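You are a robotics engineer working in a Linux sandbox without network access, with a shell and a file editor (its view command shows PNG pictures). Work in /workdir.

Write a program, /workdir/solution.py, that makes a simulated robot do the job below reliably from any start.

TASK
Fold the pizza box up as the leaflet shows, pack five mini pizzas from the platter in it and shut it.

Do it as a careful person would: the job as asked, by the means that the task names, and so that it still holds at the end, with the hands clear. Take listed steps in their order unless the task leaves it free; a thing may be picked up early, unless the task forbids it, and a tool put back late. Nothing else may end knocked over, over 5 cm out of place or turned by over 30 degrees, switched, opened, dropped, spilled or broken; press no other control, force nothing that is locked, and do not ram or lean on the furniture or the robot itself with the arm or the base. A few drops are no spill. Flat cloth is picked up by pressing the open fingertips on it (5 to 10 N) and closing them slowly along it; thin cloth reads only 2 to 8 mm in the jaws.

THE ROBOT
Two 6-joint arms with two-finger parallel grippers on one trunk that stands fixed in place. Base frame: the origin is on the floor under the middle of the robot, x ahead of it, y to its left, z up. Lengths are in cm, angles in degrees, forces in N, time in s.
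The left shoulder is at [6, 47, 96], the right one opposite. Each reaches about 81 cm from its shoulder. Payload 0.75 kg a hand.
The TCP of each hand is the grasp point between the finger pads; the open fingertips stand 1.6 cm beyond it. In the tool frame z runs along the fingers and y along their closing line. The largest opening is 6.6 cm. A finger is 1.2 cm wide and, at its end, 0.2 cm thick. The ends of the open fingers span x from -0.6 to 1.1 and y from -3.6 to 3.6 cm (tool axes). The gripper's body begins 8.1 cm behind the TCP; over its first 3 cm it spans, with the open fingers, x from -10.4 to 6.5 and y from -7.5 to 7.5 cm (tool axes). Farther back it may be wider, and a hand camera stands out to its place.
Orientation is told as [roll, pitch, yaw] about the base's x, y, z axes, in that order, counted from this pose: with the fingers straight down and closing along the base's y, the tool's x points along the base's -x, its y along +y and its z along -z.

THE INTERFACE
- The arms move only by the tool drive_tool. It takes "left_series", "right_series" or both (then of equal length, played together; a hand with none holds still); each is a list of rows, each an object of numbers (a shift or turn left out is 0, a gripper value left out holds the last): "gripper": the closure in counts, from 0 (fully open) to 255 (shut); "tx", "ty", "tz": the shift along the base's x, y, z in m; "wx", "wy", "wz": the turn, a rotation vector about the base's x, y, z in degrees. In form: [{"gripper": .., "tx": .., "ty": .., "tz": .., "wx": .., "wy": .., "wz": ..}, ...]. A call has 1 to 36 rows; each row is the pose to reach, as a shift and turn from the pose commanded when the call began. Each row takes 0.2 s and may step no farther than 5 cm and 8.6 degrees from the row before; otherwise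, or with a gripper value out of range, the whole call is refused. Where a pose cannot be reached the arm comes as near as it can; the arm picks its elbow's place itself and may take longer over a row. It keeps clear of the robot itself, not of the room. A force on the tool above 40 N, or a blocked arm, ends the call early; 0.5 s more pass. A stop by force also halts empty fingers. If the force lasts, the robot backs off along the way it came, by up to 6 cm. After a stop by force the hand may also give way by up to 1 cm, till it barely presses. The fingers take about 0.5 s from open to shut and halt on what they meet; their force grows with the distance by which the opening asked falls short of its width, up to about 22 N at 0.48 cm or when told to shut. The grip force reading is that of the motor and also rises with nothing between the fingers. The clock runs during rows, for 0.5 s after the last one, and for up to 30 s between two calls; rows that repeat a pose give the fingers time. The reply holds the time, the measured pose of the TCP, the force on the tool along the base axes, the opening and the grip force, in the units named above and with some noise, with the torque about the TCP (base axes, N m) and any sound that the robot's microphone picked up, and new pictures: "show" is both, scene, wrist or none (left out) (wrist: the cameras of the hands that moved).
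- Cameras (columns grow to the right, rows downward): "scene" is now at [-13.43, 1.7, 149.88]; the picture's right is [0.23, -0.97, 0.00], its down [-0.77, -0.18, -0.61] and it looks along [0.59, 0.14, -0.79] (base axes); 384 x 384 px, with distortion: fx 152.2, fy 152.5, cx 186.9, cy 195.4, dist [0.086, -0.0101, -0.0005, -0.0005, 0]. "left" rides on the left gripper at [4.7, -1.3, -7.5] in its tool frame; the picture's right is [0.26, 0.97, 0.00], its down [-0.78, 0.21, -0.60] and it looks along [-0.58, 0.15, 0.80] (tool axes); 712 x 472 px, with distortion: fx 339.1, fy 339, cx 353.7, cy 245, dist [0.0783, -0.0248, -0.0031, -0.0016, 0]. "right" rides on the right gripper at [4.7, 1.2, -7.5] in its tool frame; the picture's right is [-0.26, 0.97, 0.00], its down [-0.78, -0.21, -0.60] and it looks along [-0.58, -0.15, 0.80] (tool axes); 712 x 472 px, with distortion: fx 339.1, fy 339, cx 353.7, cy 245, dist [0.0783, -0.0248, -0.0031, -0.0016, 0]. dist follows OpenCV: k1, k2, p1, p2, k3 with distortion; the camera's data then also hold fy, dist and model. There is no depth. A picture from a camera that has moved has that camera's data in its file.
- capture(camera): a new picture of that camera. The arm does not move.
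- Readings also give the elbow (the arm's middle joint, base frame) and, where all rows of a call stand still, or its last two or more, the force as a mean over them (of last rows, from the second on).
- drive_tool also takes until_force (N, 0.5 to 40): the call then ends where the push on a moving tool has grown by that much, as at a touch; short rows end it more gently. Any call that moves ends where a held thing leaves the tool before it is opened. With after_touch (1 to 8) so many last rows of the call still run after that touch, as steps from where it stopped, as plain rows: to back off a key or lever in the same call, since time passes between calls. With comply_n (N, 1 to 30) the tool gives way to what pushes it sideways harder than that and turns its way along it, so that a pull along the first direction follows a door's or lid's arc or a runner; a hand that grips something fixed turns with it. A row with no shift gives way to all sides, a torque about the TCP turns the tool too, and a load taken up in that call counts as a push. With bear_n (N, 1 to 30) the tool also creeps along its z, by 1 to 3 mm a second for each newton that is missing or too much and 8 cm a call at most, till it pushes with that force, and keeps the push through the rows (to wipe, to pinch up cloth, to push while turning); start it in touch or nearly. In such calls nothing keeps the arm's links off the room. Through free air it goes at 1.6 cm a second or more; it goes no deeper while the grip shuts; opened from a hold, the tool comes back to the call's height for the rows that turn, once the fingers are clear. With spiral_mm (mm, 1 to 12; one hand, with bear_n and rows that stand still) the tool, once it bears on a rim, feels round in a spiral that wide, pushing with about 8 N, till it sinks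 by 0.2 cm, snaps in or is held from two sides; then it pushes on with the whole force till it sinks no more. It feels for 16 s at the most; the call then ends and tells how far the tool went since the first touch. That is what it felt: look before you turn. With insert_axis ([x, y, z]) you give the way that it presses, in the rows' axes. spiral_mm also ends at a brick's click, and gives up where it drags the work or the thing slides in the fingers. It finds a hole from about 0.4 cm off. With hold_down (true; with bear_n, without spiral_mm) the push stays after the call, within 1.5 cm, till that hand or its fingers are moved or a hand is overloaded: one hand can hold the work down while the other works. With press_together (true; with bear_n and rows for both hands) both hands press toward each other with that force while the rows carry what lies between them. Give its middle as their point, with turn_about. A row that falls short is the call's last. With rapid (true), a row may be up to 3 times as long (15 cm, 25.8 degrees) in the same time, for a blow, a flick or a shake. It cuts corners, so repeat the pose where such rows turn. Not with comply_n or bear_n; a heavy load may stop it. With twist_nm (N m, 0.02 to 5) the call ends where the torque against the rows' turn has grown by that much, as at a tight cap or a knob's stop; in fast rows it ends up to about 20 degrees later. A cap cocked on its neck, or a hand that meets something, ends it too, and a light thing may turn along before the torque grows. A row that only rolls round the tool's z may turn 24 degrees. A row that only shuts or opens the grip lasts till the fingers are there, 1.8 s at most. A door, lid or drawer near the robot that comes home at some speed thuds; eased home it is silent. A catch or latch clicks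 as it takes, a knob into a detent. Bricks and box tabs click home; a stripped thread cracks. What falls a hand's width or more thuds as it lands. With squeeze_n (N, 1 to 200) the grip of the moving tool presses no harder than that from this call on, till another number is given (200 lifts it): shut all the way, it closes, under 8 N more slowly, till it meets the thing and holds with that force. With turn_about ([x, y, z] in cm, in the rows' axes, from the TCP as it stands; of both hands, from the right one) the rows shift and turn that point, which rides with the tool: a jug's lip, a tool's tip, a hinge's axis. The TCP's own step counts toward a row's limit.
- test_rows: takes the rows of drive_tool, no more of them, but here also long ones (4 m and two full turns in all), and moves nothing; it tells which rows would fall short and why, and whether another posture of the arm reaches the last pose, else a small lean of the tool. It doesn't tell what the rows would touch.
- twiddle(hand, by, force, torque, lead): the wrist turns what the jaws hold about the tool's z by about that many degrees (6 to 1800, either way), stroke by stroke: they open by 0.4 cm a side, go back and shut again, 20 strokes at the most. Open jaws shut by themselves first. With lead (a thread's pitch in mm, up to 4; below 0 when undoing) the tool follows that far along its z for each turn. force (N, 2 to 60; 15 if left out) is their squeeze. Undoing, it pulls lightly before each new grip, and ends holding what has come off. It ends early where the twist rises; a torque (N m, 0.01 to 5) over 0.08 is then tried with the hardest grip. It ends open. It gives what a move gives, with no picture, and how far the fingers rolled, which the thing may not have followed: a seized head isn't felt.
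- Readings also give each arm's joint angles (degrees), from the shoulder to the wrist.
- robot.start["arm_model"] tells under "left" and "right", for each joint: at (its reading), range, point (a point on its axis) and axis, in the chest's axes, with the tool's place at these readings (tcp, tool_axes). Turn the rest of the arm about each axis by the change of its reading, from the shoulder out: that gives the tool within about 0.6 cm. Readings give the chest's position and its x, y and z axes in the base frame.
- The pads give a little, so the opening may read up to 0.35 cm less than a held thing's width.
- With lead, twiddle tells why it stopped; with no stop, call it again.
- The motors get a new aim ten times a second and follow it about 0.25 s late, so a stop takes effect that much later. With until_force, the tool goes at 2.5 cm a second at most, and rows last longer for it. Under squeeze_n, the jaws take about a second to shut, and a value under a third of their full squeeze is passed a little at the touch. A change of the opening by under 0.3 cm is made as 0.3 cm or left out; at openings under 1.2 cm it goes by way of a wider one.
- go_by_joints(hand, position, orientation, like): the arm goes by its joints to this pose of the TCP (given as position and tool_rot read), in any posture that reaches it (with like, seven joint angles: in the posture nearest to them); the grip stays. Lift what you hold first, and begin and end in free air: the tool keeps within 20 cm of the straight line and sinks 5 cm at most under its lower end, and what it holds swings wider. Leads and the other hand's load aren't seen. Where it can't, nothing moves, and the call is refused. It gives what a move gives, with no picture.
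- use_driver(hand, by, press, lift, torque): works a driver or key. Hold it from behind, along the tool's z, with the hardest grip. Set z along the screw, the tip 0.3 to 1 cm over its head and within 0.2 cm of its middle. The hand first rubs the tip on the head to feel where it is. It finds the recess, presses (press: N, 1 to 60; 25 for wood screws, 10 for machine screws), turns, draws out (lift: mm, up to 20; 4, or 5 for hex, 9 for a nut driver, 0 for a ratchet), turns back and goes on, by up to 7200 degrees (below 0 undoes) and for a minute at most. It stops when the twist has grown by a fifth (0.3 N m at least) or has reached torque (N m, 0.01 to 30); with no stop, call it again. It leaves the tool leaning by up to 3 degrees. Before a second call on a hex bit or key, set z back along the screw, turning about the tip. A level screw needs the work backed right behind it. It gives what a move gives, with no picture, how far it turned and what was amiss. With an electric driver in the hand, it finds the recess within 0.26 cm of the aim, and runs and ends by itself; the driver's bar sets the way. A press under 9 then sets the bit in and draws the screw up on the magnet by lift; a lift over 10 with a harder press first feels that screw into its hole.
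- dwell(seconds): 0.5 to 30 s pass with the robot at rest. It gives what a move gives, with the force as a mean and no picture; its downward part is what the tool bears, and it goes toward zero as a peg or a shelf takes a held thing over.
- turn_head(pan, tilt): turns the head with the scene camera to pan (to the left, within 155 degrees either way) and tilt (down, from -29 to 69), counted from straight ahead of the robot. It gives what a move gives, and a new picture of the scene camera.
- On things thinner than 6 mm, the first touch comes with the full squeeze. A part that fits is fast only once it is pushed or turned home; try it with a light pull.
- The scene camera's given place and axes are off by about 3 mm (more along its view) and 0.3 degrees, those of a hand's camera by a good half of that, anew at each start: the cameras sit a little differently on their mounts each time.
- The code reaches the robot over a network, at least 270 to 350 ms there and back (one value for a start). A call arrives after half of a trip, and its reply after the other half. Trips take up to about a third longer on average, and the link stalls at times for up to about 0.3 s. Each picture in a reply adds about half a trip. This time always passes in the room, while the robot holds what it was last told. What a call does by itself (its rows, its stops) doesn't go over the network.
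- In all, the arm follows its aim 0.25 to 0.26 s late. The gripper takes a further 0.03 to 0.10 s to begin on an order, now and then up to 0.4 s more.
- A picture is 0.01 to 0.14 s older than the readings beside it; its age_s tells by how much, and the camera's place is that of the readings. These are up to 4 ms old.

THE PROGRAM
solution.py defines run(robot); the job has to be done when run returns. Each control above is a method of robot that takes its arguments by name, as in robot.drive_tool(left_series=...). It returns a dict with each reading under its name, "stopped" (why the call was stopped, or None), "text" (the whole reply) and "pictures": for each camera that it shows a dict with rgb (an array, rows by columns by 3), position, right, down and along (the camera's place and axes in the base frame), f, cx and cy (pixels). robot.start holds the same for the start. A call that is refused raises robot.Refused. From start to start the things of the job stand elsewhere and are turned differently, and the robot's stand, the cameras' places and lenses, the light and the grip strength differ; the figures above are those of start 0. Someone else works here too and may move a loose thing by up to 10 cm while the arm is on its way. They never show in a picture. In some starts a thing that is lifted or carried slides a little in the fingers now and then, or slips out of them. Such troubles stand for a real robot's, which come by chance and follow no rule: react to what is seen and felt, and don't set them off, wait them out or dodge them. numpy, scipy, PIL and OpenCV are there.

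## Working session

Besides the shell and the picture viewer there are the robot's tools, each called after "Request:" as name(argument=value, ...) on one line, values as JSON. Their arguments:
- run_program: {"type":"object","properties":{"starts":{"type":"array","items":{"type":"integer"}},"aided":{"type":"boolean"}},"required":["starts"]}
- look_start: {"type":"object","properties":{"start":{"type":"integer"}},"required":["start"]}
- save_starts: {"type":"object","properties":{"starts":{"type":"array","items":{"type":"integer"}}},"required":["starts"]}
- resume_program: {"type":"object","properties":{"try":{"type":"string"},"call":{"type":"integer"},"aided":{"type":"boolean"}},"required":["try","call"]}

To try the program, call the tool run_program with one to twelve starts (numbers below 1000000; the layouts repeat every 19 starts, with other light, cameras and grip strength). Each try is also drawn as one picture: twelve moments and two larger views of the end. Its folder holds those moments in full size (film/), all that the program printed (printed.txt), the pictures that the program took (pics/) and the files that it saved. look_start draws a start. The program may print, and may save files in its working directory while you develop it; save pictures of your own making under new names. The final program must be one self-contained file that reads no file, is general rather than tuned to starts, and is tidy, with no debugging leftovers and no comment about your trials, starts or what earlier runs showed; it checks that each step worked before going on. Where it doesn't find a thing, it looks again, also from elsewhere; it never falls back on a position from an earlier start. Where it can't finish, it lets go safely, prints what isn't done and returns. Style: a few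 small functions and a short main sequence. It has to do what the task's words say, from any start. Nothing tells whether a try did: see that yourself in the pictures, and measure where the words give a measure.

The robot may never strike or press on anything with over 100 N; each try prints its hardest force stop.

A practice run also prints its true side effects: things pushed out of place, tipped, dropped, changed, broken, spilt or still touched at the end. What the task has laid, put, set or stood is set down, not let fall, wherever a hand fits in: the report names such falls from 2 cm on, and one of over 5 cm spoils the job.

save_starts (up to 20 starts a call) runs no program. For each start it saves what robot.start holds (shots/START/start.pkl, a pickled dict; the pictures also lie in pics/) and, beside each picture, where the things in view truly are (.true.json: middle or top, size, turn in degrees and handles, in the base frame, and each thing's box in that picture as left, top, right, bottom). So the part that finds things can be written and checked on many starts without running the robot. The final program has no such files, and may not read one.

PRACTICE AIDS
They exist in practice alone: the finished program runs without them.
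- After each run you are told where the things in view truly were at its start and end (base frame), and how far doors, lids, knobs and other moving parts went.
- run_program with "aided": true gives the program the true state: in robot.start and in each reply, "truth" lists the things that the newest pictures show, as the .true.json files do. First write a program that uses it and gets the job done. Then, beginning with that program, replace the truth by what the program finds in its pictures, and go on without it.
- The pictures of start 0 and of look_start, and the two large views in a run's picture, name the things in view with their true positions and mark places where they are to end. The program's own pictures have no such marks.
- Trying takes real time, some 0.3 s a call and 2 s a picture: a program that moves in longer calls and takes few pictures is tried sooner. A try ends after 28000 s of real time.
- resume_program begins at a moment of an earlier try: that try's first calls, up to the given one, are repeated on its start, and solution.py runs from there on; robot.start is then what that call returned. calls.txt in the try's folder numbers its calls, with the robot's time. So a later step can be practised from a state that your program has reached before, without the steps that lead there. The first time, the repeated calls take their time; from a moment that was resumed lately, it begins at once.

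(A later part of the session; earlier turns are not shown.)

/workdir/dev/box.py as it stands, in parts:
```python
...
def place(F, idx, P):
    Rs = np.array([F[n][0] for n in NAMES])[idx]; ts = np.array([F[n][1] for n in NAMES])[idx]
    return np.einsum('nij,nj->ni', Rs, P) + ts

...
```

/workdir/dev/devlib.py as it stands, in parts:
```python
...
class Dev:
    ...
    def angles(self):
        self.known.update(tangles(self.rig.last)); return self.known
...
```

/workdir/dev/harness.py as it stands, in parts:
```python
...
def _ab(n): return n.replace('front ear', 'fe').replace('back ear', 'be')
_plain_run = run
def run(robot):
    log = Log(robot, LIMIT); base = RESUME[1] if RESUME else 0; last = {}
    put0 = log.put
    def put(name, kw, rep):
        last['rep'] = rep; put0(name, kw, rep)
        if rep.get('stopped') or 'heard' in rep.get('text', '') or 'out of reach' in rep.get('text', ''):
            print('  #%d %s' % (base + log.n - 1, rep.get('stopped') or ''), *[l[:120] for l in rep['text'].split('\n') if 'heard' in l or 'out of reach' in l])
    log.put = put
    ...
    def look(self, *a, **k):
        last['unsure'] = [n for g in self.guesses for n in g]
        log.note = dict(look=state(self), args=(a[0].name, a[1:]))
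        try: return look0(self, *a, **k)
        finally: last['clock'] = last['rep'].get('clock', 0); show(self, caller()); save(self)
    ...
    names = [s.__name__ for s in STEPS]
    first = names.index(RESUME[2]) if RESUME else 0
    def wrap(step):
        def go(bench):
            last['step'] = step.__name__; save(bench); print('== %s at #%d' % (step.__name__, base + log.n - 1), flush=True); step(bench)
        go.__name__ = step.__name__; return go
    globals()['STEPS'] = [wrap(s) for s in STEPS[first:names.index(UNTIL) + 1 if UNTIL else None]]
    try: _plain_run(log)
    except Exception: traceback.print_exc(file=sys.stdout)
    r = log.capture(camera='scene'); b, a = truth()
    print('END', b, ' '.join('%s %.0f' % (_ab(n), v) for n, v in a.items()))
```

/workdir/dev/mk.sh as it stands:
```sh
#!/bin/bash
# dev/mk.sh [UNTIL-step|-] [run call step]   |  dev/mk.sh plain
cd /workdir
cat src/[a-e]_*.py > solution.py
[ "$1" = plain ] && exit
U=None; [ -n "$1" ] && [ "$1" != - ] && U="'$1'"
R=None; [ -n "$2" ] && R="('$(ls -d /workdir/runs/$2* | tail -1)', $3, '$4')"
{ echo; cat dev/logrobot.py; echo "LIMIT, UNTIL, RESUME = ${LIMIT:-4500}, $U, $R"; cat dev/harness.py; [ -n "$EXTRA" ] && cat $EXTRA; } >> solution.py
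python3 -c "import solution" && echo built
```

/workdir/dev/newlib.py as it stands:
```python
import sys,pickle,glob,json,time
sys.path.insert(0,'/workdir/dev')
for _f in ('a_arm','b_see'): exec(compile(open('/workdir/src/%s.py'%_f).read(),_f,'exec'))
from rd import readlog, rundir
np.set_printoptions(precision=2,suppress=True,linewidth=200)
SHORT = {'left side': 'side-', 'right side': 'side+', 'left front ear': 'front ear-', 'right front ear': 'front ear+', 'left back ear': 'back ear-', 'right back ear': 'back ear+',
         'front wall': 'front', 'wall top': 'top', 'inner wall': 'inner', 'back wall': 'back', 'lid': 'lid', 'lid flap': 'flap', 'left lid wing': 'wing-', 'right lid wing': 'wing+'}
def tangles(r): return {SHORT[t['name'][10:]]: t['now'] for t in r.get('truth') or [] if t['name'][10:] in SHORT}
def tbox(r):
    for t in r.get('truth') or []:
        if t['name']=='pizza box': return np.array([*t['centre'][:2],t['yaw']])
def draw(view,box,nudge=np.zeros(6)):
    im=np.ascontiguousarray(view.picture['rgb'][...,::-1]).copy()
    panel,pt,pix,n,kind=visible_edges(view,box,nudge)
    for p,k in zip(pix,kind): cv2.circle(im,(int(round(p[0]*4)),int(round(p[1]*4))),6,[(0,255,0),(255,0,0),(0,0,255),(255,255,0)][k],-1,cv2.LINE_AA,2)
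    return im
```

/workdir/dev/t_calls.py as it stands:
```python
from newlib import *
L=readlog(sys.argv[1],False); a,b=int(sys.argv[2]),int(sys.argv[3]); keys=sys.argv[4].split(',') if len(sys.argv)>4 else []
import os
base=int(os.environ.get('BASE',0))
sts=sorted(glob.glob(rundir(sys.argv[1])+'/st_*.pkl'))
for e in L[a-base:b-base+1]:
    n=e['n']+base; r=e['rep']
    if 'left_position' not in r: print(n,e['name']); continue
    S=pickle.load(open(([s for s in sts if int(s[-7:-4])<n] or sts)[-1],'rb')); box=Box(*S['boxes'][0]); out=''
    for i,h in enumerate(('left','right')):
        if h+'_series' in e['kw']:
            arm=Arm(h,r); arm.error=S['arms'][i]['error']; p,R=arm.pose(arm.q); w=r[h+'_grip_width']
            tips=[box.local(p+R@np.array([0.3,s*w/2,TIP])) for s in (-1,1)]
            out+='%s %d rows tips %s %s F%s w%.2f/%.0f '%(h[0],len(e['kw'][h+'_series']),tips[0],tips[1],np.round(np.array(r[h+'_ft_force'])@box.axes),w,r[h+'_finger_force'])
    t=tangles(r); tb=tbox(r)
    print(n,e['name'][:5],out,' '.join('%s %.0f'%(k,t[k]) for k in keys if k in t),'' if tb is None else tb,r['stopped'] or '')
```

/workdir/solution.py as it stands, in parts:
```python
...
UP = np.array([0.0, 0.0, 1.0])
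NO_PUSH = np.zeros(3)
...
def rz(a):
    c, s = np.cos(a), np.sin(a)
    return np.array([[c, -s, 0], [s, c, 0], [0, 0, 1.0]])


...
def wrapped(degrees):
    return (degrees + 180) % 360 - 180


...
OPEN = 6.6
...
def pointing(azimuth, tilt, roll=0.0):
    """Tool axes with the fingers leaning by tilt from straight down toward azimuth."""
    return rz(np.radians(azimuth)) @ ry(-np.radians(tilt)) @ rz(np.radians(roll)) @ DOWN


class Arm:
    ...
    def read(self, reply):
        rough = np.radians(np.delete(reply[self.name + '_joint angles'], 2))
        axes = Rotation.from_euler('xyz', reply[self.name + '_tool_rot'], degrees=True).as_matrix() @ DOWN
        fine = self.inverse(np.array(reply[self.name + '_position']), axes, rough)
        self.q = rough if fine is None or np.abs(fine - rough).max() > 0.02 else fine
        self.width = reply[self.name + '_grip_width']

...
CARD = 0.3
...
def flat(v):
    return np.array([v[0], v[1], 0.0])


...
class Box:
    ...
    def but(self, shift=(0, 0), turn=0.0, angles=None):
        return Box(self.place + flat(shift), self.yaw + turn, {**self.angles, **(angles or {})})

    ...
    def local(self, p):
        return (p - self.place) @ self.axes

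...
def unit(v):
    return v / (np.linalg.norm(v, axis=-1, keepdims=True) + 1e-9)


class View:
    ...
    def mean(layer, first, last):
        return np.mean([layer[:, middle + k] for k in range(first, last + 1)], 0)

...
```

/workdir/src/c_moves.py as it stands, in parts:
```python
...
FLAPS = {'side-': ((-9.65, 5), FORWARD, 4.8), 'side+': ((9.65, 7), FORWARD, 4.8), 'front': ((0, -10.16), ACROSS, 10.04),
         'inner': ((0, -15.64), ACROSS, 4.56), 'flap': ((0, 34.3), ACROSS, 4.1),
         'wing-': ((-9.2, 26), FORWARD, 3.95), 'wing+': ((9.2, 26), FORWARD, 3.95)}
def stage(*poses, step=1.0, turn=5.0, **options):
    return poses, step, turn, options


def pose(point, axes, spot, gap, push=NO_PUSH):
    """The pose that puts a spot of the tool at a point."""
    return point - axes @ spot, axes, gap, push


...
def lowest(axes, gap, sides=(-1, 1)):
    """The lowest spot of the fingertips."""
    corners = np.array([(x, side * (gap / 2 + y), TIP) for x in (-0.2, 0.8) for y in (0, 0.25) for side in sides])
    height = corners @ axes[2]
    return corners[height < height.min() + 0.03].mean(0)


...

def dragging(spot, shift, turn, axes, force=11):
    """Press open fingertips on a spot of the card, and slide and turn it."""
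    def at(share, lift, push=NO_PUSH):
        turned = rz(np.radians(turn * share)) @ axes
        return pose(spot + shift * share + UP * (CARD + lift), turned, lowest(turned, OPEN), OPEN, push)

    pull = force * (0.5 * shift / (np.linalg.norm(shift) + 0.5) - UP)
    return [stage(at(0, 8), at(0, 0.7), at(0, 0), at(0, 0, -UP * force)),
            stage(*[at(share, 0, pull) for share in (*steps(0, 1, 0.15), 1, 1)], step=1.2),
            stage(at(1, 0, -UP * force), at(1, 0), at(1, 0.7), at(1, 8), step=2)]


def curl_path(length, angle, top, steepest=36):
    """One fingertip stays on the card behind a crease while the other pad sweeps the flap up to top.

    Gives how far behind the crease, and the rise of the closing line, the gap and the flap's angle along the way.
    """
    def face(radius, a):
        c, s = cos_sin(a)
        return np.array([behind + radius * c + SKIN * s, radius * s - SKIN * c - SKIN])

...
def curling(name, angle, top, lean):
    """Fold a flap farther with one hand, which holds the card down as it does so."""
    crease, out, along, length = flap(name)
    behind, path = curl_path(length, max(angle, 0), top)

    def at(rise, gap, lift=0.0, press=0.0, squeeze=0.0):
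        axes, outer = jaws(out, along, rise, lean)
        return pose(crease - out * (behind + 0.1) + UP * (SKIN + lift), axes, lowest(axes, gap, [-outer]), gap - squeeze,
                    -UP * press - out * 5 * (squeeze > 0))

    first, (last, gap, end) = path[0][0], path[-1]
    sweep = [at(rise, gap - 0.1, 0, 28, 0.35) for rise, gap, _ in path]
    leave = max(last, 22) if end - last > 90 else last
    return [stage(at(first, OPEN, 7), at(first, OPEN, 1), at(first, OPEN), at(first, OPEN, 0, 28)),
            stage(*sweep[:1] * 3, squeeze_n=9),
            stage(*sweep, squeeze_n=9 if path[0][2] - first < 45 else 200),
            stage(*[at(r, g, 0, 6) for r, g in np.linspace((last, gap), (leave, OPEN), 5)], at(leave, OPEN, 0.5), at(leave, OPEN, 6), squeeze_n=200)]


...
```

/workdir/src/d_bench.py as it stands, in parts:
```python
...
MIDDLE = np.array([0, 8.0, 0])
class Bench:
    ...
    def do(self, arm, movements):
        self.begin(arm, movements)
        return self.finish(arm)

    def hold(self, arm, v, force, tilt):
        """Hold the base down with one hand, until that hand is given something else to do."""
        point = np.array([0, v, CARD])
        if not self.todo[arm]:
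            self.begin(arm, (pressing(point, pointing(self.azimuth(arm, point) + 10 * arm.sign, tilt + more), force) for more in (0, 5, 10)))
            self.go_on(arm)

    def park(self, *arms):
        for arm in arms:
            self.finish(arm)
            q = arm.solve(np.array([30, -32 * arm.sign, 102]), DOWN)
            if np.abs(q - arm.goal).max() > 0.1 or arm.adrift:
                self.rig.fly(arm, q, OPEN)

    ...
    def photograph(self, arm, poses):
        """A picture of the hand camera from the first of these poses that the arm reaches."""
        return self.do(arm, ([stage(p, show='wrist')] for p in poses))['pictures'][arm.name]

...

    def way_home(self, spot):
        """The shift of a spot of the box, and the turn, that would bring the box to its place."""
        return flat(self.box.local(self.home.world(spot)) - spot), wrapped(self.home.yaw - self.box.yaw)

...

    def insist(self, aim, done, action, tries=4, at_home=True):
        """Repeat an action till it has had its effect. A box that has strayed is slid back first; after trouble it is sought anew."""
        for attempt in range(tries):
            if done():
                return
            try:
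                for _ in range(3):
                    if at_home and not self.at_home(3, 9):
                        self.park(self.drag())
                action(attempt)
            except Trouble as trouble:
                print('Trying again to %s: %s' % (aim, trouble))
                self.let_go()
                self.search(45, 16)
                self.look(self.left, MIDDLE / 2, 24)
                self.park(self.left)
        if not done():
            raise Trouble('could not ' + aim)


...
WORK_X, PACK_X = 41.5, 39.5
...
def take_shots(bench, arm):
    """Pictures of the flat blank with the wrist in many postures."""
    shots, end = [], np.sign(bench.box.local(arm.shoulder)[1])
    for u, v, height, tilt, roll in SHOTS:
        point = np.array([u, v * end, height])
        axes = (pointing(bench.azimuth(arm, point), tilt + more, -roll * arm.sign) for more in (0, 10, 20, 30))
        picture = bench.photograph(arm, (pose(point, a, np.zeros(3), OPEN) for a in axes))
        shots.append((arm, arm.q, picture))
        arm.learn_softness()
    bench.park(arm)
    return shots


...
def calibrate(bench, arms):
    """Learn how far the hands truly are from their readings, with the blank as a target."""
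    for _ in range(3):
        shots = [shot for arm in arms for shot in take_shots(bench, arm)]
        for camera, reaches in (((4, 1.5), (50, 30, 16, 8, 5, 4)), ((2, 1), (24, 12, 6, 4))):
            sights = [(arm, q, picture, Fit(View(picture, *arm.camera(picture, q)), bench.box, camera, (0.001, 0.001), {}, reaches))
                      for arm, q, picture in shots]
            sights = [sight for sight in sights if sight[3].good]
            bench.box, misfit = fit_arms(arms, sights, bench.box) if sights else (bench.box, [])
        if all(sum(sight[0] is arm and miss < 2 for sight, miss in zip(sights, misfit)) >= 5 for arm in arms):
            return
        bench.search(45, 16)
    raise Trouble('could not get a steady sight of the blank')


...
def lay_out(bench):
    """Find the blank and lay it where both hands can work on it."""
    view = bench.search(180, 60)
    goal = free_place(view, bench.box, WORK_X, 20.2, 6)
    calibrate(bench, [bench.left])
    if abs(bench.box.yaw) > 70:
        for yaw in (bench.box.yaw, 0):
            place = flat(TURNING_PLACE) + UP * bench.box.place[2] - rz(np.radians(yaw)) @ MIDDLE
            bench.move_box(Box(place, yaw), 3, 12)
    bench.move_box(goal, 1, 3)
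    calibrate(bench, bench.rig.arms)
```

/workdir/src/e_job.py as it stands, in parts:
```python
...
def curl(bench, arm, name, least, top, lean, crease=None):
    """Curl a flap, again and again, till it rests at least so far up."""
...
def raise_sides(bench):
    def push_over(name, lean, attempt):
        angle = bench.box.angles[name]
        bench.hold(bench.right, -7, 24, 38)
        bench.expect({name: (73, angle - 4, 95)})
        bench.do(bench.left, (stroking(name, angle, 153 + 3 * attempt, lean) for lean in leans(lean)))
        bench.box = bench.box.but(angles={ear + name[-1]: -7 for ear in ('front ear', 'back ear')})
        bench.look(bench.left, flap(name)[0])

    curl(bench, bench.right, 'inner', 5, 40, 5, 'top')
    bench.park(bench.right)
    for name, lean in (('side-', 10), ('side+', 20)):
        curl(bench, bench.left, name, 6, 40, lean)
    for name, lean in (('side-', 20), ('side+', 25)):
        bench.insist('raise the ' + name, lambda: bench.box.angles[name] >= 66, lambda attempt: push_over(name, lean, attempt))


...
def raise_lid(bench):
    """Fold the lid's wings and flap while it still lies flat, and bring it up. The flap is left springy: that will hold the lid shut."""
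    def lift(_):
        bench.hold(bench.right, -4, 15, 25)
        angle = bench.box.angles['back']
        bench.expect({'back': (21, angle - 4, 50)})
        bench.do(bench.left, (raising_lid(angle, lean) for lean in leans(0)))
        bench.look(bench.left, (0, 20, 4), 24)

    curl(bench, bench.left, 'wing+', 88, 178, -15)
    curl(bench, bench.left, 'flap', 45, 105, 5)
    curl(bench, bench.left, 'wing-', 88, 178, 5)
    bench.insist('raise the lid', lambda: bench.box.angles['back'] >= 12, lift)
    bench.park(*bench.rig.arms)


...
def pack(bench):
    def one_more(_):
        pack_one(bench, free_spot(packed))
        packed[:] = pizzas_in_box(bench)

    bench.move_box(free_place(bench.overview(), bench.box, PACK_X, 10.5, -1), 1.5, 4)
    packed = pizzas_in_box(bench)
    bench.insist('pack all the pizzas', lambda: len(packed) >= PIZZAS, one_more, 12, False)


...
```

View /workdir/tmp/o.png

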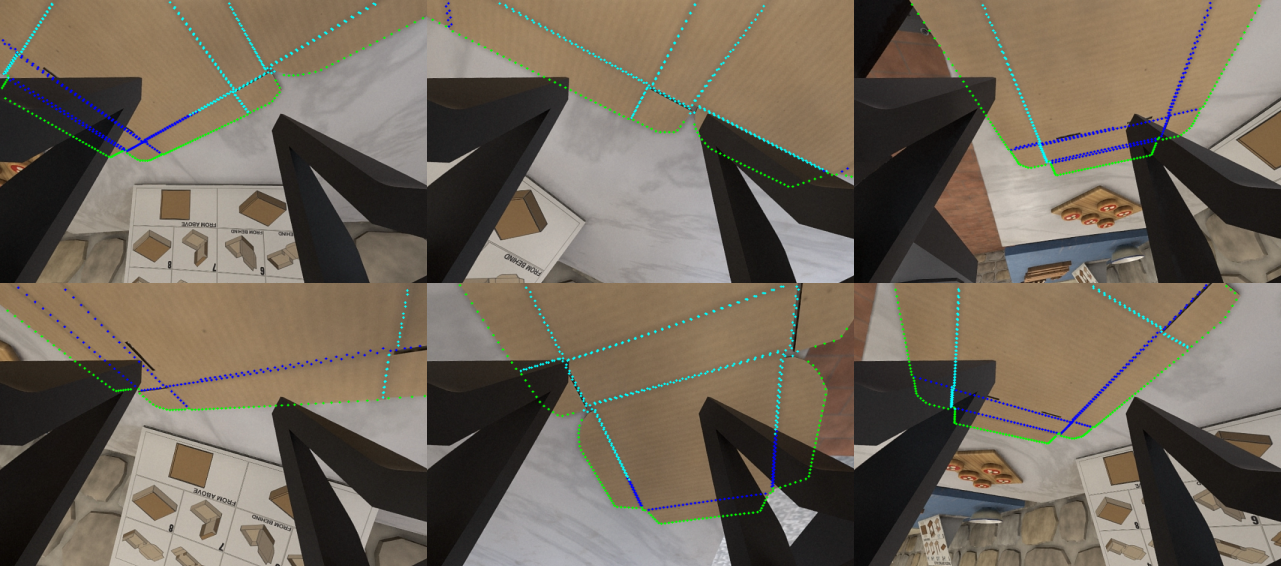

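```bash
cd /workdir/dev; python3 t_calls.py 038_start6 19 36 | grep -v " 1 rows"; grep -n "def drag" -A22 prim.py | tail -30
```

```text
19 drive l 11 rows tips [ 6.31 10.08  8.24] [10.8  14.92  8.36] F[-5.  3.  1.] w6.60/0   [ 46.6  15.2 -12. ] 
20 drive l 12 rows tips [ 6.38 10.11  0.34] [10.91 14.91  0.46] F[ 0. -1. 15.] w6.60/0   [ 46.6  15.2 -12. ] 
21 drive l 16 rows tips [1.31 3.1  0.38] [4.47 8.77 0.5 ] F[ 6.  6. 14.] w6.50/0   [ 43.4  10.4 -12. ] 
22 drive l 8 rows tips [0.36 2.3  8.21] [3.73 7.97 8.31] F[-0.  0. -4.] w6.60/0   [ 43.4  10.3 -12. ] 
23 drive l 5 rows tips [-7.08  5.53 18.13] [-2.34 10.12 18.24] F[ 5. -5.  0.] w6.60/0   [ 43.4  10.3 -12. ] 
25 drive l 6 rows tips [-1.49  5.05  8.43] [ 2.14 10.56  8.45] F[-6.  3. -0.] w6.60/0   [ 43.4  10.3 -12. ] 
26 drive l 12 rows tips [-1.38  5.04  0.47] [ 2.24 10.56  0.47] F[ 2. -1. 16.] w6.60/0   [ 43.4  10.3 -12. ] 
27 drive l 9 rows tips [-2.68  2.4   0.48] [-0.51  8.61  0.49] F[ 7.  3. 13.] w6.58/0   [ 42.1   8.6 -12. ] 
28 drive l 8 rows tips [-3.66  1.48  8.44] [-1.3   7.65  8.42] F[ 0. -0. -4.] w6.60/0   [ 41.9   8.5 -12. ] 
29 drive l 5 rows tips [-11.33   3.02  18.39] [-7.77  8.58 18.39] F[ 6. -5. -1.] w6.60/0   [ 41.9   8.5 -12. ] 
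31 drive l 6 rows tips [-1.56  5.14  8.42] [ 2.2  10.57  8.39] F[-7.  3.  0.] w6.60/0   [ 41.9   8.5 -12. ] 
32 drive l 12 rows tips [-1.4   5.15  0.49] [ 2.33 10.59  0.49] F[-2.  2. 13.] w6.60/0   [ 41.9   8.5 -12. ] 
33 drive l 9 rows tips [-1.56  4.9   0.49] [ 0.73 10.98  0.51] F[ 6.  5. 16.] w6.50/0   [ 41.8   8.3 -12. ] 
34 drive l 8 rows tips [-2.6   3.72  8.42] [-0.12  9.84  8.42] F[ 0. -1. -3.] w6.60/0   [ 41.7   8.3 -12. ] 
35 drive l 5 rows tips [-10.26   5.18  18.42] [-6.72 10.75 18.42] F[ 6. -4.  0.] w6.60/0   [ 41.7   8.3 -12. ] 
214:def drag(D, a, uv, goal, tilt=20, f=12, daz=0):
215-    box = D.upd().copy(); goal = np.array([goal[0], goal[1], box[2], np.radians(goal[2])]); a.side = 0
216-    az = (np.degrees(np.arctan2(*(W(box, [*uv, 0]) - shoulder(a.name))[1::-1]) - box[3] + np.arctan2(*(W(goal, [*uv, 0]) - shoulder(a.name))[1::-1]) - goal[3])) / 2 + daz
217-    P = lambda b, z: at(b, [*uv, z], tool(az + np.degrees(b[3]), tilt), 6.6)
218-    D.fly({a: P(box, 8)}, 'above')
219-    D.go(a, [P(box, 1), P(box, 0.3), P(box, 0.3) + ([0, 0, -f],)], 'press')
220-    d = unit((goal - box)[:3])
221-    D.go(a, [P(box + (goal - box) * s, 0.3) + (d * 0.3 * f * (s < 1) - UP * f,) for s in np.linspace(0, 1, 9)[1:]] + [P(goal, 0.3) + (-UP * f,)] * 2, 'drag', 1.2)
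222-    D.go(a, [P(goal, 0.3), P(goal, 1), P(goal, 9)], 'up', 2); print('goal', goal, 'is', D.upd())
223-def close(D, L, Rr, b=2.5):
224-    box = D.upd(); Rh = tool(np.degrees(box[3]) + 85, 42, 0); Rr.side = 0
225-    D.fly({Rr: at(box, [0, -9.9, 10], Rh)}, 'above')
226-    D.go(Rr, [at(box, [0, -9.9, 5.8], Rh), at(box, [0, -9.9, 5.1], Rh), at(box, [0, -9.9, 5.1], Rh) + Fb(box, [0, 0, -10])], 'hold')
227-    swing_lid(D, L, (70, 100, 130))
228-    D.go(Rr, [at(box, [0, -9.9, 5.8], Rh), at(box, [0, -18, 7], Rh), at(box, [0, -20, 12], Rh)], 'unhold', 2); D.upd()
229-    swing_lid(D, L, (158,), approach=False, t0=130); D.upd(); D.mark('half')
230-def tuck_flap(D, L, Rr, b=2.5, a=2.8, tau0=158):
231-    box = D.upd(); th0 = D.ang('flap')
232-    def V(tau, th, off=0.0, f=0.0, a=a):
233-        F = frames(dict(back=88, lid=tau - 88, flap=th))
234-        B = F['flap'][0] @ np.array([0, 34.3 + b, -0.15 - off]) + F['flap'][1]
235-        g = 5.5; R, k = orient(box, (0, 1), (1, 0), 40, 3); Rr.side = -k
236-        return put(box, B, R, padtip(g, -k, 3), g) + Fb(box, [0, f, 0])
```

```bash
cd /workdir; python3 - <<'EOF'
p='src/c_moves.py'; s=open(p).read()
old=s[s.index('def dragging('):s.index('def curl_path')]
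new='''def dragging(points, axes, force=11):
    """Press open fingertips on the card and slide them, and the card with them, along a row of points."""
    def at(point, lift, push=NO_PUSH):
        return pose(point + UP * (CARD + lift), axes, lowest(axes, OPEN), OPEN, push)

    first, last = points[0], points[-1]
    slide = [at(b, 0, force * (0.6 * unit(b - a) - UP)) for a, b in zip(points, points[1:])]
    return [stage(at(first, 8), at(first, 0.7), at(first, 0), at(first, 0, -UP * force)),
            stage(*slide, *slide[-1:] * 2, step=1.2),
            stage(at(last, 0, -UP * force), at(last, 0), at(last, 0.7), at(last, 8), step=2)]


'''
s=s.replace(old,new)
old='''    sweep = [at(rise, gap - 0.1, 0, 28, 0.35) for rise, gap, _ in path]
'''
new='''    bite = [at(first + more, path[0][1] - 0.1, 0, 28, 0.35) for more in (0, 0, 0.3, 0.6, 0.9, 1.2, 1.5, 1.5)]
    sweep = [at(rise, gap - 0.1, 0, 28, 0.35) for rise, gap, _ in path[1:]]
'''
s=s.replace(old,new)
s=s.replace("stage(*sweep[:1] * 3, squeeze_n=9),","stage(*bite[:8 if first < 0 else 3], squeeze_n=9),")
open(p,'w').write(s)

p='src/d_bench.py'; s=open(p).read()
old=s[s.index('    def way_home('):s.index('    def insist(')]
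new='''    def off_home(self):
        """The shift, in the box's axes, and the turn that would bring the box to its place."""
        return flat(self.box.local(self.home.place)), wrapped(self.home.yaw - self.box.yaw)

    def at_home(self, distance, angle):
        shift, turn = self.off_home()
        return np.linalg.norm(shift) < distance and abs(turn) < angle

    def drag(self, arm, points):
        azimuth = self.azimuth(arm, np.mean(points, 0))
        self.do(arm, (dragging(points, pointing(azimuth, tilt)) for tilt in (12, 20, 28, 35)))

    def slide(self, shift):
        """Shift the box with one hand on its base."""
        arm, other = self.rig.arms[::1 if self.box.angles['back'] < 8 else -1]
        spot = np.array([0, 1.0 if arm is self.left else -2.0, 0])
        self.park(other)
        self.drag(arm, [spot, spot + shift * 1.15])
        self.box = self.box.but(self.box.axes @ shift)
        self.look(arm, spot, 22)

    def swing(self, turn):
        """Turn the box: the right hand pins its base while the left one drags its lid round."""
        pin = np.array([0, -5.0, 0])
        self.hold(self.right, pin[1], 15, 25)
        self.drag(self.left, [pin + rz(np.radians(a)) @ [0, 31, 0] for a in np.linspace(0, turn * 1.1, 6)])
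        self.box = self.box.but(self.box.axes @ (pin - rz(np.radians(turn)) @ pin), turn)
        self.park(self.right)
        self.look(self.left, MIDDLE, 22)

    def nudge_home(self, angle):
        shift, turn = self.off_home()
        return self.swing(np.clip(turn, -30, 30)) if abs(turn) > angle else self.slide(shift)

    def move_box(self, home, distance, angle):
        """Give the box a new place and bring it there."""
        self.home = home
        self.insist('slide the box into place', lambda: self.at_home(distance, angle), lambda _: self.nudge_home(angle), 10, False)

'''
s=s.replace(old,new)
s=s.replace('''                for _ in range(3):
                    if at_home and not self.at_home(3, 9):
                        self.park(self.drag())
''','''                if at_home and not self.at_home(3, 9):
                    self.move_box(self.home, 1.2, 4)
                    self.park(*self.rig.arms)
''')
old=s[s.index("    calibrate(bench, [bench.left])"):]
s=s.replace(old,'''    calibrate(bench, bench.rig.arms)
    bench.move_box(goal, 1, 3)
    bench.park(bench.left)
''')
s=s.replace("sights = [sight for sight in sights if sight[3].good]","sights = [sight for sight in sights if sight[3].count >= 30]")
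s=s.replace('''        picture = bench.photograph(arm, (pose(point, a, np.zeros(3), OPEN) for a in axes))
        shots.append((arm, arm.q, picture))
''','''        picture = bench.photograph(arm, (pose(point, a, np.zeros(3), OPEN) for a in axes))
        shots.append((arm, arm.q, picture))
''')
s=s.replace("for more in (0, 5, 10)))","for more in (0, 5, 10, 15)))")
open(p,'w').write(s)
p='src/e_job.py'; s=open(p).read()
s=s.replace("curl(bench, bench.right, 'inner', 5, 40, 5, 'top')","curl(bench, bench.right, 'inner', 5, 60, 5, 'top')")
s=s.replace("bench.box, PACK_X, 10.5, -1), 1.5, 4)","bench.box, PACK_X, 10.5, -1), 1.5, 14)")
s=s.replace("    curl(bench, bench.left, 'wing-', 88, 178, 5)\n","    curl(bench, bench.left, 'wing-', 88, 178, 5)\n")
open(p,'w').write(s)
p='dev/harness.py'; s=open(p).read()
s=s.replace('''_plain_run = run
''','''_plain_run = run
_out = []
def print(*a, **k):
    import builtins
    if not _out: _out.append(open('dev.txt', 'w'))
    builtins.print(*a, file=_out[0], flush=True)
    if str(a[0]).startswith(('END', 'Stopped', 'Traceback')): builtins.print(*a)
''')
s=s.replace("traceback.print_exc(file=sys.stdout)","print(traceback.format_exc())")
open(p,'w').write(s)
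EOF
timeout 300 python3 dev/mock.py 12 1 2 3 4 5 6 9 11 13 14 18 2>&1 | grep -v "choice\|shut/once" | cut -c1-150 | head -40; dev/mk.sh; python3 -c "
import sys; sys.path.insert(0,'dev')
from solution import *
for n,t in (('inner',60),('side-',40)): print(np.round(curl_path(FLAPS[n][2],0,t)[1],1).tolist())
" ; cat dev.txt; rm dev.txt
```

```text
start 12
12 done calls 296 clock 832 pics 47 
start 1
1 done calls 306 clock 856 pics 48 
start 2
2 done calls 306 clock 861 pics 48 
start 3
3 done calls 306 clock 853 pics 48 
start 4
4 done calls 306 clock 860 pics 48 
start 5
5 done calls 306 clock 856 pics 48 
start 6
6 done calls 306 clock 861 pics 48 
start 9
  right one_more/pack_one            rows   7 hands  59.0 box  23.0 side-/8        low  9.2 deck  1.2 q5   10..  26 q3>156 DECK 
  right one_more/pack_one            rows   6 hands  60.5 box  23.0 side-/8        low  9.2 deck  1.2 q5   10..  10 q3>158 DECK 
9 done calls 306 clock 867 pics 48 
start 11
TROUBLE 11 lay_out could not slide the box into place
start 13
13 done calls 306 clock 860 pics 48 
start 14
14 done calls 306 clock 859 pics 48 
start 18
18 done calls 306 clock 863 pics 48 
built
[[-2.5, 6.2, 0.0], [1.2, 6.1, 5.0], [4.9, 6.1, 10.0], [8.6, 6.1, 15.0], [12.4, 6.1, 20.0], [16.1, 6.0, 25.0], [19.9, 6.0, 30.0], [23.7, 5.9, 35.0], [27.5, 5.8, 40.0], [31.4, 5.7, 45.0], [35.3, 5.7, 50.0]]
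[[-2.5, 6.2, 0.0], [1.4, 6.1, 5.0], [5.3, 6.1, 10.0], [9.2, 6.1, 15.0], [13.2, 6.1, 20.0], [17.1, 6.0, 25.0], [21.1, 6.0, 30.0], [25.1, 5.9, 35.0], [29.1, 5.8, 40.0]]
```

```bash
cd /workdir; sed -i 's/and abs(turn) < angle/and abs(turn) <= angle/' src/d_bench.py; dev/mk.sh
```

```text
built
```

Request:
run_program(starts=[12,2,13], aided=true)

```text
start 12: the program ran to its end; ended at 227 s after 85 calls; force stops 0; side effects: none; picture: runs/039_start12/film.png
truly, at the start (base frame, cm): pizza box middle [40.1, 6.6, 74.1], turned -1.0 degrees; mini pizza middle [35.9, -25.5, 76.0], turned -84.0 degrees; pizza box inside top [40.1, 6.8, 74.3], turned -1.0 degrees; mini pizza middle [43.7, -29.0, 76.0], turned 136.0 degrees; mini pizza middle [28.6, -31.5, 76.0], turned -14.0 degrees; mini pizza middle [44.2, -38.4, 76.0], turned 66.0 degrees; mini pizza middle [36.4, -35.0, 76.0], turned -154.0 degrees; pizza box left front ear middle [27.9, -5.9, 74.1], turned to -0.0 degrees (shut 90.0, open 0.0); pizza box left side middle [28.1, 6.8, 74.1], turned to 0.0 degrees (shut 90.0, open 0.0); pizza box front wall middle [39.9, -6.0, 74.1], turned to -0.0 degrees (shut 90.0, open 0.0); pizza box wall top middle [39.9, -8.7, 74.1], turned to -0.0 degrees (shut 90.0, open 0.0); pizza box inner wall middle [39.9, -11.4, 74.1], turned to 0.0 degrees (shut 90.0, open 0.0); pizza box left back ear middle [28.3, 19.3, 74.1], turned to 0.0 degrees (shut 90.0, open 0.0); pizza box right front ear middle [52.0, -6.3, 74.1], turned to -0.0 degrees (shut 90.0, open 0.0); pizza box back wall middle [40.3, 19.2, 74.1], turned to -0.0 degrees (shut 90.0, open 0.0); pizza box right side middle [52.2, 6.4, 74.1], turned to 0.0 degrees (shut 90.0, open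 0.0)
truly, at the end (base frame, cm): pizza box middle [41.8, 5.4, 74.2], turned 0.0 degrees; mini pizza middle [35.9, -25.5, 76.0], turned -84.0 degrees; pizza box inside top [41.8, 5.6, 74.3], turned 0.0 degrees; mini pizza middle [43.7, -29.0, 76.0], turned 136.0 degrees; mini pizza middle [28.6, -31.5, 76.0], turned -14.0 degrees; mini pizza middle [44.2, -38.4, 76.0], turned 66.0 degrees; mini pizza middle [36.4, -35.0, 76.0], turned -154.0 degrees; pizza box left lid wing middle [30.6, 30.3, 74.2], turned to 0.0 degrees (shut 90.0, open 0.0); platter middle [38.1, -31.1, 74.6], turned 66.0 degrees; pizza box lid middle [41.7, 30.0, 74.1], turned to 0.0 degrees (shut 90.0, open 0.0); pizza box left back ear middle [29.8, 17.9, 74.7], turned to 0.0 degrees (shut 90.0, open 0.0); pizza box lid flap middle [41.7, 41.6, 74.1], turned to 0.0 degrees (shut 90.0, open 0.0); pizza box back wall middle [41.8, 18.0, 74.1], turned to -0.0 degrees (shut 90.0, open 0.0); pizza box right lid wing middle [52.8, 30.4, 74.2], turned to 0.0 degrees (shut 90.0, open 0.0); pizza box inner wall middle [41.9, -12.6, 74.6], turned to 4.4 degrees (shut 90.0, open 0.0); pizza box left side middle [29.8, 5.3, 74.7], turned to 14.2 degrees (shut 90.0, open 0.0)
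truly, parts that move: pizza box left front ear turns from 90 (shut) to 0 (open) degrees: -0 at the start, -0 to -0 on the way, 0 at the end; pizza box left side turns from 90 (shut) to 0 (open) degrees: 0 at the start, 0 to 38.8 on the way, 14.2 at the end; pizza box front wall turns from 90 (shut) to 0 (open) degrees: -0 at the start, -0.1 to -0 on the way, 0 at the end; pizza box wall top turns from 90 (shut) to 0 (open) degrees: -0 at the start, -0 to 23.9 on the way, 5.8 at the end; pizza box inner wall turns from 90 (shut) to 0 (open) degrees: 0 at the start, 0 to 21.4 on the way, 4.4 at the end; pizza box left back ear turns from 90 (shut) to 0 (open) degrees: 0 at the start, 0 to 0 on the way, 0 at the end; pizza box right front ear turns from 90 (shut) to 0 (open) degrees: -0 at the start, -0 to -0 on the way, 0 at the end; pizza box back wall turns from 90 (shut) to 0 (open) degrees: -0 at the start, -0 to -0 on the way, -0 at the end
Stopped: could not fold the side+. Not done: raise sides, tuck ears, raise front, roll front, raise lid, pack, shut.
END [41.8  5.4  0. ] wing- 0 lid 0 be- 0 flap 0 back -0 wing+ 0 inner 4 side- 14

start 2: the program ran to its end; ended at 401 s after 148 calls; force stops 0; side effects: none; picture: runs/039_start2/film.png
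truly, at the start (base frame, cm): pizza box middle [36.3, 11.6, 74.1], turned -23.0 degrees; mini pizza middle [43.3, -40.2, 76.0], turned 39.0 degrees; pizza box inside top [36.4, 11.8, 74.3], turned -23.0 degrees; mini pizza middle [47.2, -31.7, 76.0], turned 109.0 degrees; mini pizza middle [41.8, -25.0, 76.0], turned -111.0 degrees; mini pizza middle [32.6, -26.9, 76.0], turned -41.0 degrees; mini pizza middle [37.9, -33.6, 76.0], turned 179.0 degrees; pizza box front wall middle [31.4, 0.1, 74.1], turned to -0.0 degrees (shut 90.0, open 0.0); pizza box wall top middle [30.3, -2.4, 74.1], turned to -0.0 degrees (shut 90.0, open 0.0); pizza box inner wall middle [29.2, -4.9, 74.1], turned to 0.0 degrees (shut 90.0, open 0.0); pizza box right front ear middle [42.4, -4.8, 74.1], turned to -0.0 degrees (shut 90.0, open 0.0); pizza box right side middle [47.4, 6.9, 74.1], turned to 0.0 degrees (shut 90.0, open 0.0); pizza box left side middle [25.2, 16.4, 74.1], turned to 0.0 degrees (shut 90.0, open 0.0); platter middle [41.2, -30.9, 74.6], turned 39.0 degrees; pizza box back wall middle [41.3, 23.2, 74.1], turned to -0.0 degrees (shut 90.0, open 0.0); pizza box right back ear middle [52.3, 18.4, 74.1], turned to 0.0 degrees (shut 90.0, open 0.0)
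truly, at the end (base frame, cm): pizza box middle [33.5, 13.8, 74.2], turned -4.0 degrees; mini pizza middle [43.3, -40.2, 76.0], turned 39.0 degrees; pizza box inside top [33.5, 14.0, 74.3], turned -4.0 degrees; mini pizza middle [47.2, -31.7, 76.0], turned 109.0 degrees; mini pizza middle [41.8, -25.0, 76.0], turned -111.0 degrees; mini pizza middle [32.6, -26.9, 76.0], turned -41.0 degrees; mini pizza middle [37.9, -33.6, 76.0], turned 179.0 degrees; pizza box back wall middle [34.4, 26.3, 74.2], turned to -0.0 degrees (shut 90.0, open 0.0); pizza box lid middle [35.3, 38.3, 74.1], turned to -0.0 degrees (shut 90.0, open 0.0); pizza box left back ear middle [22.4, 27.1, 74.2], turned to 0.0 degrees (shut 90.0, open 0.0); pizza box left lid wing middle [24.3, 39.5, 74.2], turned to 0.1 degrees (shut 90.0, open 0.0); platter middle [41.2, -30.9, 74.6], turned 39.0 degrees; pizza box right lid wing middle [46.4, 37.9, 74.2], turned to 0.1 degrees (shut 90.0, open 0.0); pizza box right back ear middle [46.4, 25.4, 74.2], turned to 0.0 degrees (shut 90.0, open 0.0); pizza box lid flap middle [36.1, 49.9, 74.2], turned to 0.0 degrees (shut 90.0, open 0.0); pizza box left side middle [21.5, 14.7, 74.2], turned to 0.0 degrees (shut 90.0, open 0.0)
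truly, parts that move: pizza box front wall turns from 90 (shut) to 0 (open) degrees: -0 at the start, -0 to -0 on the way, 0 at the end; pizza box wall top turns from 90 (shut) to 0 (open) degrees: -0 at the start, -0 to -0 on the way, -0 at the end; pizza box inner wall turns from 90 (shut) to 0 (open) degrees: 0 at the start, 0 to 0 on the way, -0 at the end; pizza box right front ear turns from 90 (shut) to 0 (open) degrees: -0 at the start, -0 to -0 on the way, 0 at the end; pizza box right side turns from 90 (shut) to 0 (open) degrees: 0 at the start, 0 to 0 on the way, 0 at the end; pizza box left side turns from 90 (shut) to 0 (open) degrees: 0 at the start, 0 to 0 on the way, 0 at the end; pizza box back wall turns from 90 (shut) to 0 (open) degrees: -0 at the start, -0 to -0 on the way, -0 at the end; pizza box right back ear turns from 90 (shut) to 0 (open) degrees: 0 at the start, 0 to 0 on the way, 0 at the end
Stopped: could not slide the box into place. Not done: lay out, raise sides, tuck ears, raise front, roll front, raise lid, pack, shut.
END [33.5 13.8 -4. ] back -0 lid -0 be- 0 wing- 0 wing+ 0 be+ 0 flap 0 side- 0

start 13: the program ran to its end; ended at 364 s after 135 calls; force stops 0; side effects: none; picture: runs/039_start13/film.png
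truly, at the start (base frame, cm): pizza box middle [40.6, 9.8, 74.1], turned 18.0 degrees; mini pizza middle [59.3, -31.4, 76.0], turned 120.0 degrees; pizza box inside top [40.6, 10.0, 74.3], turned 18.0 degrees; mini pizza middle [50.6, -35.0, 76.0], turned -170.0 degrees; mini pizza middle [52.7, -25.8, 76.0], turned -100.0 degrees; mini pizza middle [44.1, -29.5, 76.0], turned -30.0 degrees; mini pizza middle [57.1, -40.5, 76.0], turned 50.0 degrees; pizza box left side middle [29.1, 6.1, 74.1], turned to 0.0 degrees (shut 90.0, open 0.0); pizza box left front ear middle [33.0, -6.0, 74.1], turned to -0.0 degrees (shut 90.0, open 0.0); pizza box front wall middle [44.4, -2.2, 74.1], turned to -0.0 degrees (shut 90.0, open 0.0); pizza box wall top middle [45.3, -4.8, 74.1], turned to -0.0 degrees (shut 90.0, open 0.0); pizza box inner wall middle [46.1, -7.3, 74.1], turned to 0.0 degrees (shut 90.0, open 0.0); pizza box left back ear middle [25.3, 18.1, 74.1], turned to 0.0 degrees (shut 90.0, open 0.0); pizza box back wall middle [36.8, 21.8, 74.1], turned to -0.0 degrees (shut 90.0, open 0.0); pizza box right side middle [52.1, 13.5, 74.1], turned to 0.0 degrees (shut 90.0, open 0.0); pizza box right front ear middle [56.0, 1.3, 74.1], turned to -0.0 degrees (shut 90.0, open 0.0)
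truly, at the end (base frame, cm): pizza box middle [43.1, 10.4, 74.2], turned 3.0 degrees; mini pizza middle [59.3, -31.4, 76.0], turned 120.0 degrees; pizza box inside top [43.1, 10.6, 74.3], turned 3.0 degrees; mini pizza middle [50.6, -35.0, 76.0], turned -170.0 degrees; mini pizza middle [52.7, -25.8, 76.0], turned -100.0 degrees; mini pizza middle [44.1, -29.5, 76.0], turned -30.0 degrees; mini pizza middle [57.1, -40.5, 76.0], turned 50.0 degrees; pizza box left lid wing middle [30.6, 34.7, 74.2], turned to 0.1 degrees (shut 90.0, open 0.0); pizza box left back ear middle [30.4, 22.2, 74.2], turned to 0.0 degrees (shut 90.0, open 0.0); pizza box lid middle [41.7, 35.0, 74.1], turned to 0.0 degrees (shut 90.0, open 0.0); pizza box back wall middle [42.4, 23.0, 74.1], turned to -0.0 degrees (shut 90.0, open 0.0); pizza box lid flap middle [41.0, 46.6, 74.2], turned to 0.1 degrees (shut 90.0, open 0.0); pizza box left side middle [31.1, 9.7, 74.2], turned to 0.0 degrees (shut 90.0, open 0.0); pizza box right lid wing middle [52.7, 36.0, 74.2], turned to 0.1 degrees (shut 90.0, open 0.0); platter middle [53.3, -31.8, 74.6], turned 50.0 degrees; pizza box right back ear middle [54.4, 23.7, 74.2], turned to 0.0 degrees (shut 90.0, open 0.0)
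truly, parts that move: pizza box left side turns from 90 (shut) to 0 (open) degrees: 0 at the start, 0 to 0 on the way, 0 at the end; pizza box left front ear turns from 90 (shut) to 0 (open) degrees: -0 at the start, -0 to -0 on the way, 0 at the end; pizza box front wall turns from 90 (shut) to 0 (open) degrees: -0 at the start, -0 to -0 on the way, 0 at the end; pizza box wall top turns from 90 (shut) to 0 (open) degrees: -0 at the start, -0 to -0 on the way, -0 at the end; pizza box inner wall turns from 90 (shut) to 0 (open) degrees: 0 at the start, 0 to 0 on the way, -0 at the end; pizza box left back ear turns from 90 (shut) to 0 (open) degrees: 0 at the start, 0 to 0 on the way, 0 at the end; pizza box back wall turns from 90 (shut) to 0 (open) degrees: -0 at the start, -0 to -0 on the way, -0 at the end; pizza box right side turns from 90 (shut) to 0 (open) degrees: 0 at the start, 0 to 0 on the way, 0 at the end
Stopped: could not slide the box into place. Not done: lay out, raise sides, tuck ears, raise front, roll front, raise lid, pack, shut.
END [43.1 10.4  3. ] wing- 0 be- 0 lid 0 back -0 flap 0 side- 0 wing+ 0 be+ 0
```

```bash
cd /workdir; tail -n +2 runs/039_start12/dev.txt | cut -c1-170; for s in 2 13; do grep -v misfit runs/039_start$s/dev.txt | cut -c1-150 | head -11; done; cd dev; python3 t_calls.py 039_start13 31 41 | grep -v " 1 rows"
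```

```text
#5 0s search (41.5 6.5 0) err 1.40 -0.10 1.0  | 
    misfit l0.8 l0.4 l0.1 l0.8 l0.4 l0.4 r0.5 r0.3 r0.4 r0.7 r0.5 r0.4
    misfit l0.3 l0.2 l0.3 l0.4 l0.4 l0.3 r0.1 r0.3 r0.3 r0.6 r0.4 r0.3
#31 0s calibrated z 74.10 (40.2 7.2 -0) err 0.12 0.57 0.7  | 
    left [-0.04 -0.11  0.18 -1.99  1.16 -2.33] [ 0.1  -0.21  0.03] [ 0.03 -0.07  0.03  0.02 -0.12] [1.06 0.85 1.01 0.9 ]
    right [ 0.14 -0.14 -0.26  1.83 -1.82 -2.52] [0.04 0.07 0.07] [ 0.04  0.05 -0.02  0.01 -0.04] [1.18 0.55 0.98 0.95]
#37 97s slide (41.5 6.1 0) err 0.06 0.55 0.4 [98 0.38] | 
== raise_sides at #38
#45 120s once (41.6 6.1 1) err 0.17 0.59 0.6 [99 0.58] | top 9/6 inner 0/4
#53 143s once (41.6 6.1 1) err 0.11 0.58 0.7 [105 0.70] | side- 14/14
#60 163s once (41.8 6.0 1) err 0.19 0.59 0.7 [56 0.60] | side+ -1/0
#67 182s once (41.8 6.0 1) err 0.14 0.57 0.7 [56 0.61] | side+ -0/0
#74 201s once (41.9 5.9 1) err 0.14 0.55 0.8 [56 0.61] | side+ -1/0
#81 220s once (41.9 5.9 1) err 0.15 0.53 0.8 [53 0.48] | side+ -0/0
Stopped: could not fold the side+. Not done: raise sides, tuck ears, raise front, roll front, raise lid, pack, shut.
END [41.8  5.4  0. ] wing- 0 lid 0 be- 0 flap 0 back -0 wing+ 0 inner 4 side- 14
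== lay_out at #0
#5 0s search (36.5 11.0 -24) err 0.20 -0.60 -1.0  | 
#31 0s calibrated z 74.06 (36.9 11.3 -24) err 0.64 -0.34 -0.6  | 
    left [ 0.01  0.19 -0.69  1.06 -1.14 -0.87] [-0.05  0.04  0.04] [ 0.07 -0.05  0.    0.02 -0.08] [1.04 0.88 1.05 1.08]
    right [-0.11 -0.19 -0.29 -0.1  -0.14  0.71] [ 0.17  0.07 -0.13] [-0.02 -0.12  0.   -0.    0.1 ] [1.   1.05 0.99 1.01]
#45 120s swing (34.9 11.7 0) err -0.66 -0.32 19.0 [14 0.01][19 0.05][18 0.01] | 
Trying again to slide the box into place: the box is not where it was
#49 120s search (36.5 11.5 -18) err 0.90 -0.50 1.0  | 
#51 133s move_box (36.2 11.6 -19) err 0.61 -0.36 -0.5 [102 0.68] | 
#64 168s swing (35.7 11.9 -16) err 0.61 -0.28 -0.1 [19 0.01][117 0.74] | 
#74 197s swing (35.3 12.2 -13) err 0.62 -0.41 0.0 [93 0.66] | 
== lay_out at #0
#5 0s search (40.5 10.5 18) err -0.10 0.70 0.0  | 
#31 0s calibrated z 74.04 (40.6 10.5 18) err -0.00 0.71 0.5  | 
    left [-1.44 -0.16  0.6   0.56  1.32  3.06] [-0.16  0.11 -0.01] [-0.09 -0.21 -0.02  0.   -0.23] [1.04 0.89 1.11 1.12]
    right [ 0.63 -0.11 -0.08  1.16 -2.71 -0.31] [ 0.   -0.18 -0.01] [-0.02 -0.1   0.01  0.01 -0.05] [1.02 0.87 0.91 0.76]
#41 111s swing (41.1 10.6 15) err 0.01 0.68 0.9 [100 0.69] | 
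#51 139s swing (41.4 10.7 13) err 0.01 0.68 0.6 [98 0.65] | 
#61 167s swing (41.7 10.8 11) err -0.05 0.76 1.2 [99 0.74] | 
#71 194s swing (41.9 10.8 10) err -0.09 0.68 0.6 [103 0.71] | 
#81 221s swing (42.3 10.9 8) err -0.01 0.70 1.0 [101 0.77] | 
#91 248s swing (42.5 11.0 7) err -0.03 0.78 0.8 [98 0.76] | 
31 drive r 14 rows tips [-10.37 -45.09  26.38] [-10.39 -38.5   26.36] F[4. 4. 1.] w6.59/0   [40.6  9.8 18. ] 
32 drive r 17 rows tips [ 2.41 -5.01  6.46] [ 2.41 -5.01  6.46] F[-6. -9.  1.] w0.00/18   [40.6  9.8 18. ] 
33 drive r 10 rows tips [ 2.13 -5.19 -0.03] [ 2.13 -5.19 -0.03] F[-0.  0. 14.] w0.00/18   [40.6  9.8 18. ] 
34 drive l 8 rows tips [-8.14 21.2   8.87] [-5.5  27.24  8.98] F[ 1. -0.  3.] w6.59/0   [40.6  9.8 18. ] 
35 drive l 12 rows tips [-8.08 21.08  0.42] [-5.49 27.14  0.51] F[2. 0. 5.] w6.59/0   [40.6  9.8 18. ] 
36 drive l 12 rows tips [ 2.85 22.85  0.42] [ 5.37 28.94  0.52] F[-11.   1.  12.] w6.59/0   [41.1  9.9 14. ] 
37 drive l 8 rows tips [ 2.86 22.46  8.56] [ 5.5  28.5   8.69] F[-0. -0. -4.] w6.59/0   [41.1  9.9 14. ] 
38 drive r 7 rows tips [ 2.22 -5.26  8.01] [ 2.22 -5.26  8.01] F[ 0.  1. -5.] w0.00/18   [41.1  9.9 14. ] 
39 drive r 17 rows tips [-10.65 -46.17  26.61] [-10.57 -39.58  26.32] F[5. 3. 0.] w6.59/0   [41.1  9.9 14. ] 
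40 drive l 7 rows tips [-6.88 10.88 18.66] [-2.45 15.75 18.86] F[ 5. -4. -1.] w6.59/0   [41.1  9.9 14. ] 
```

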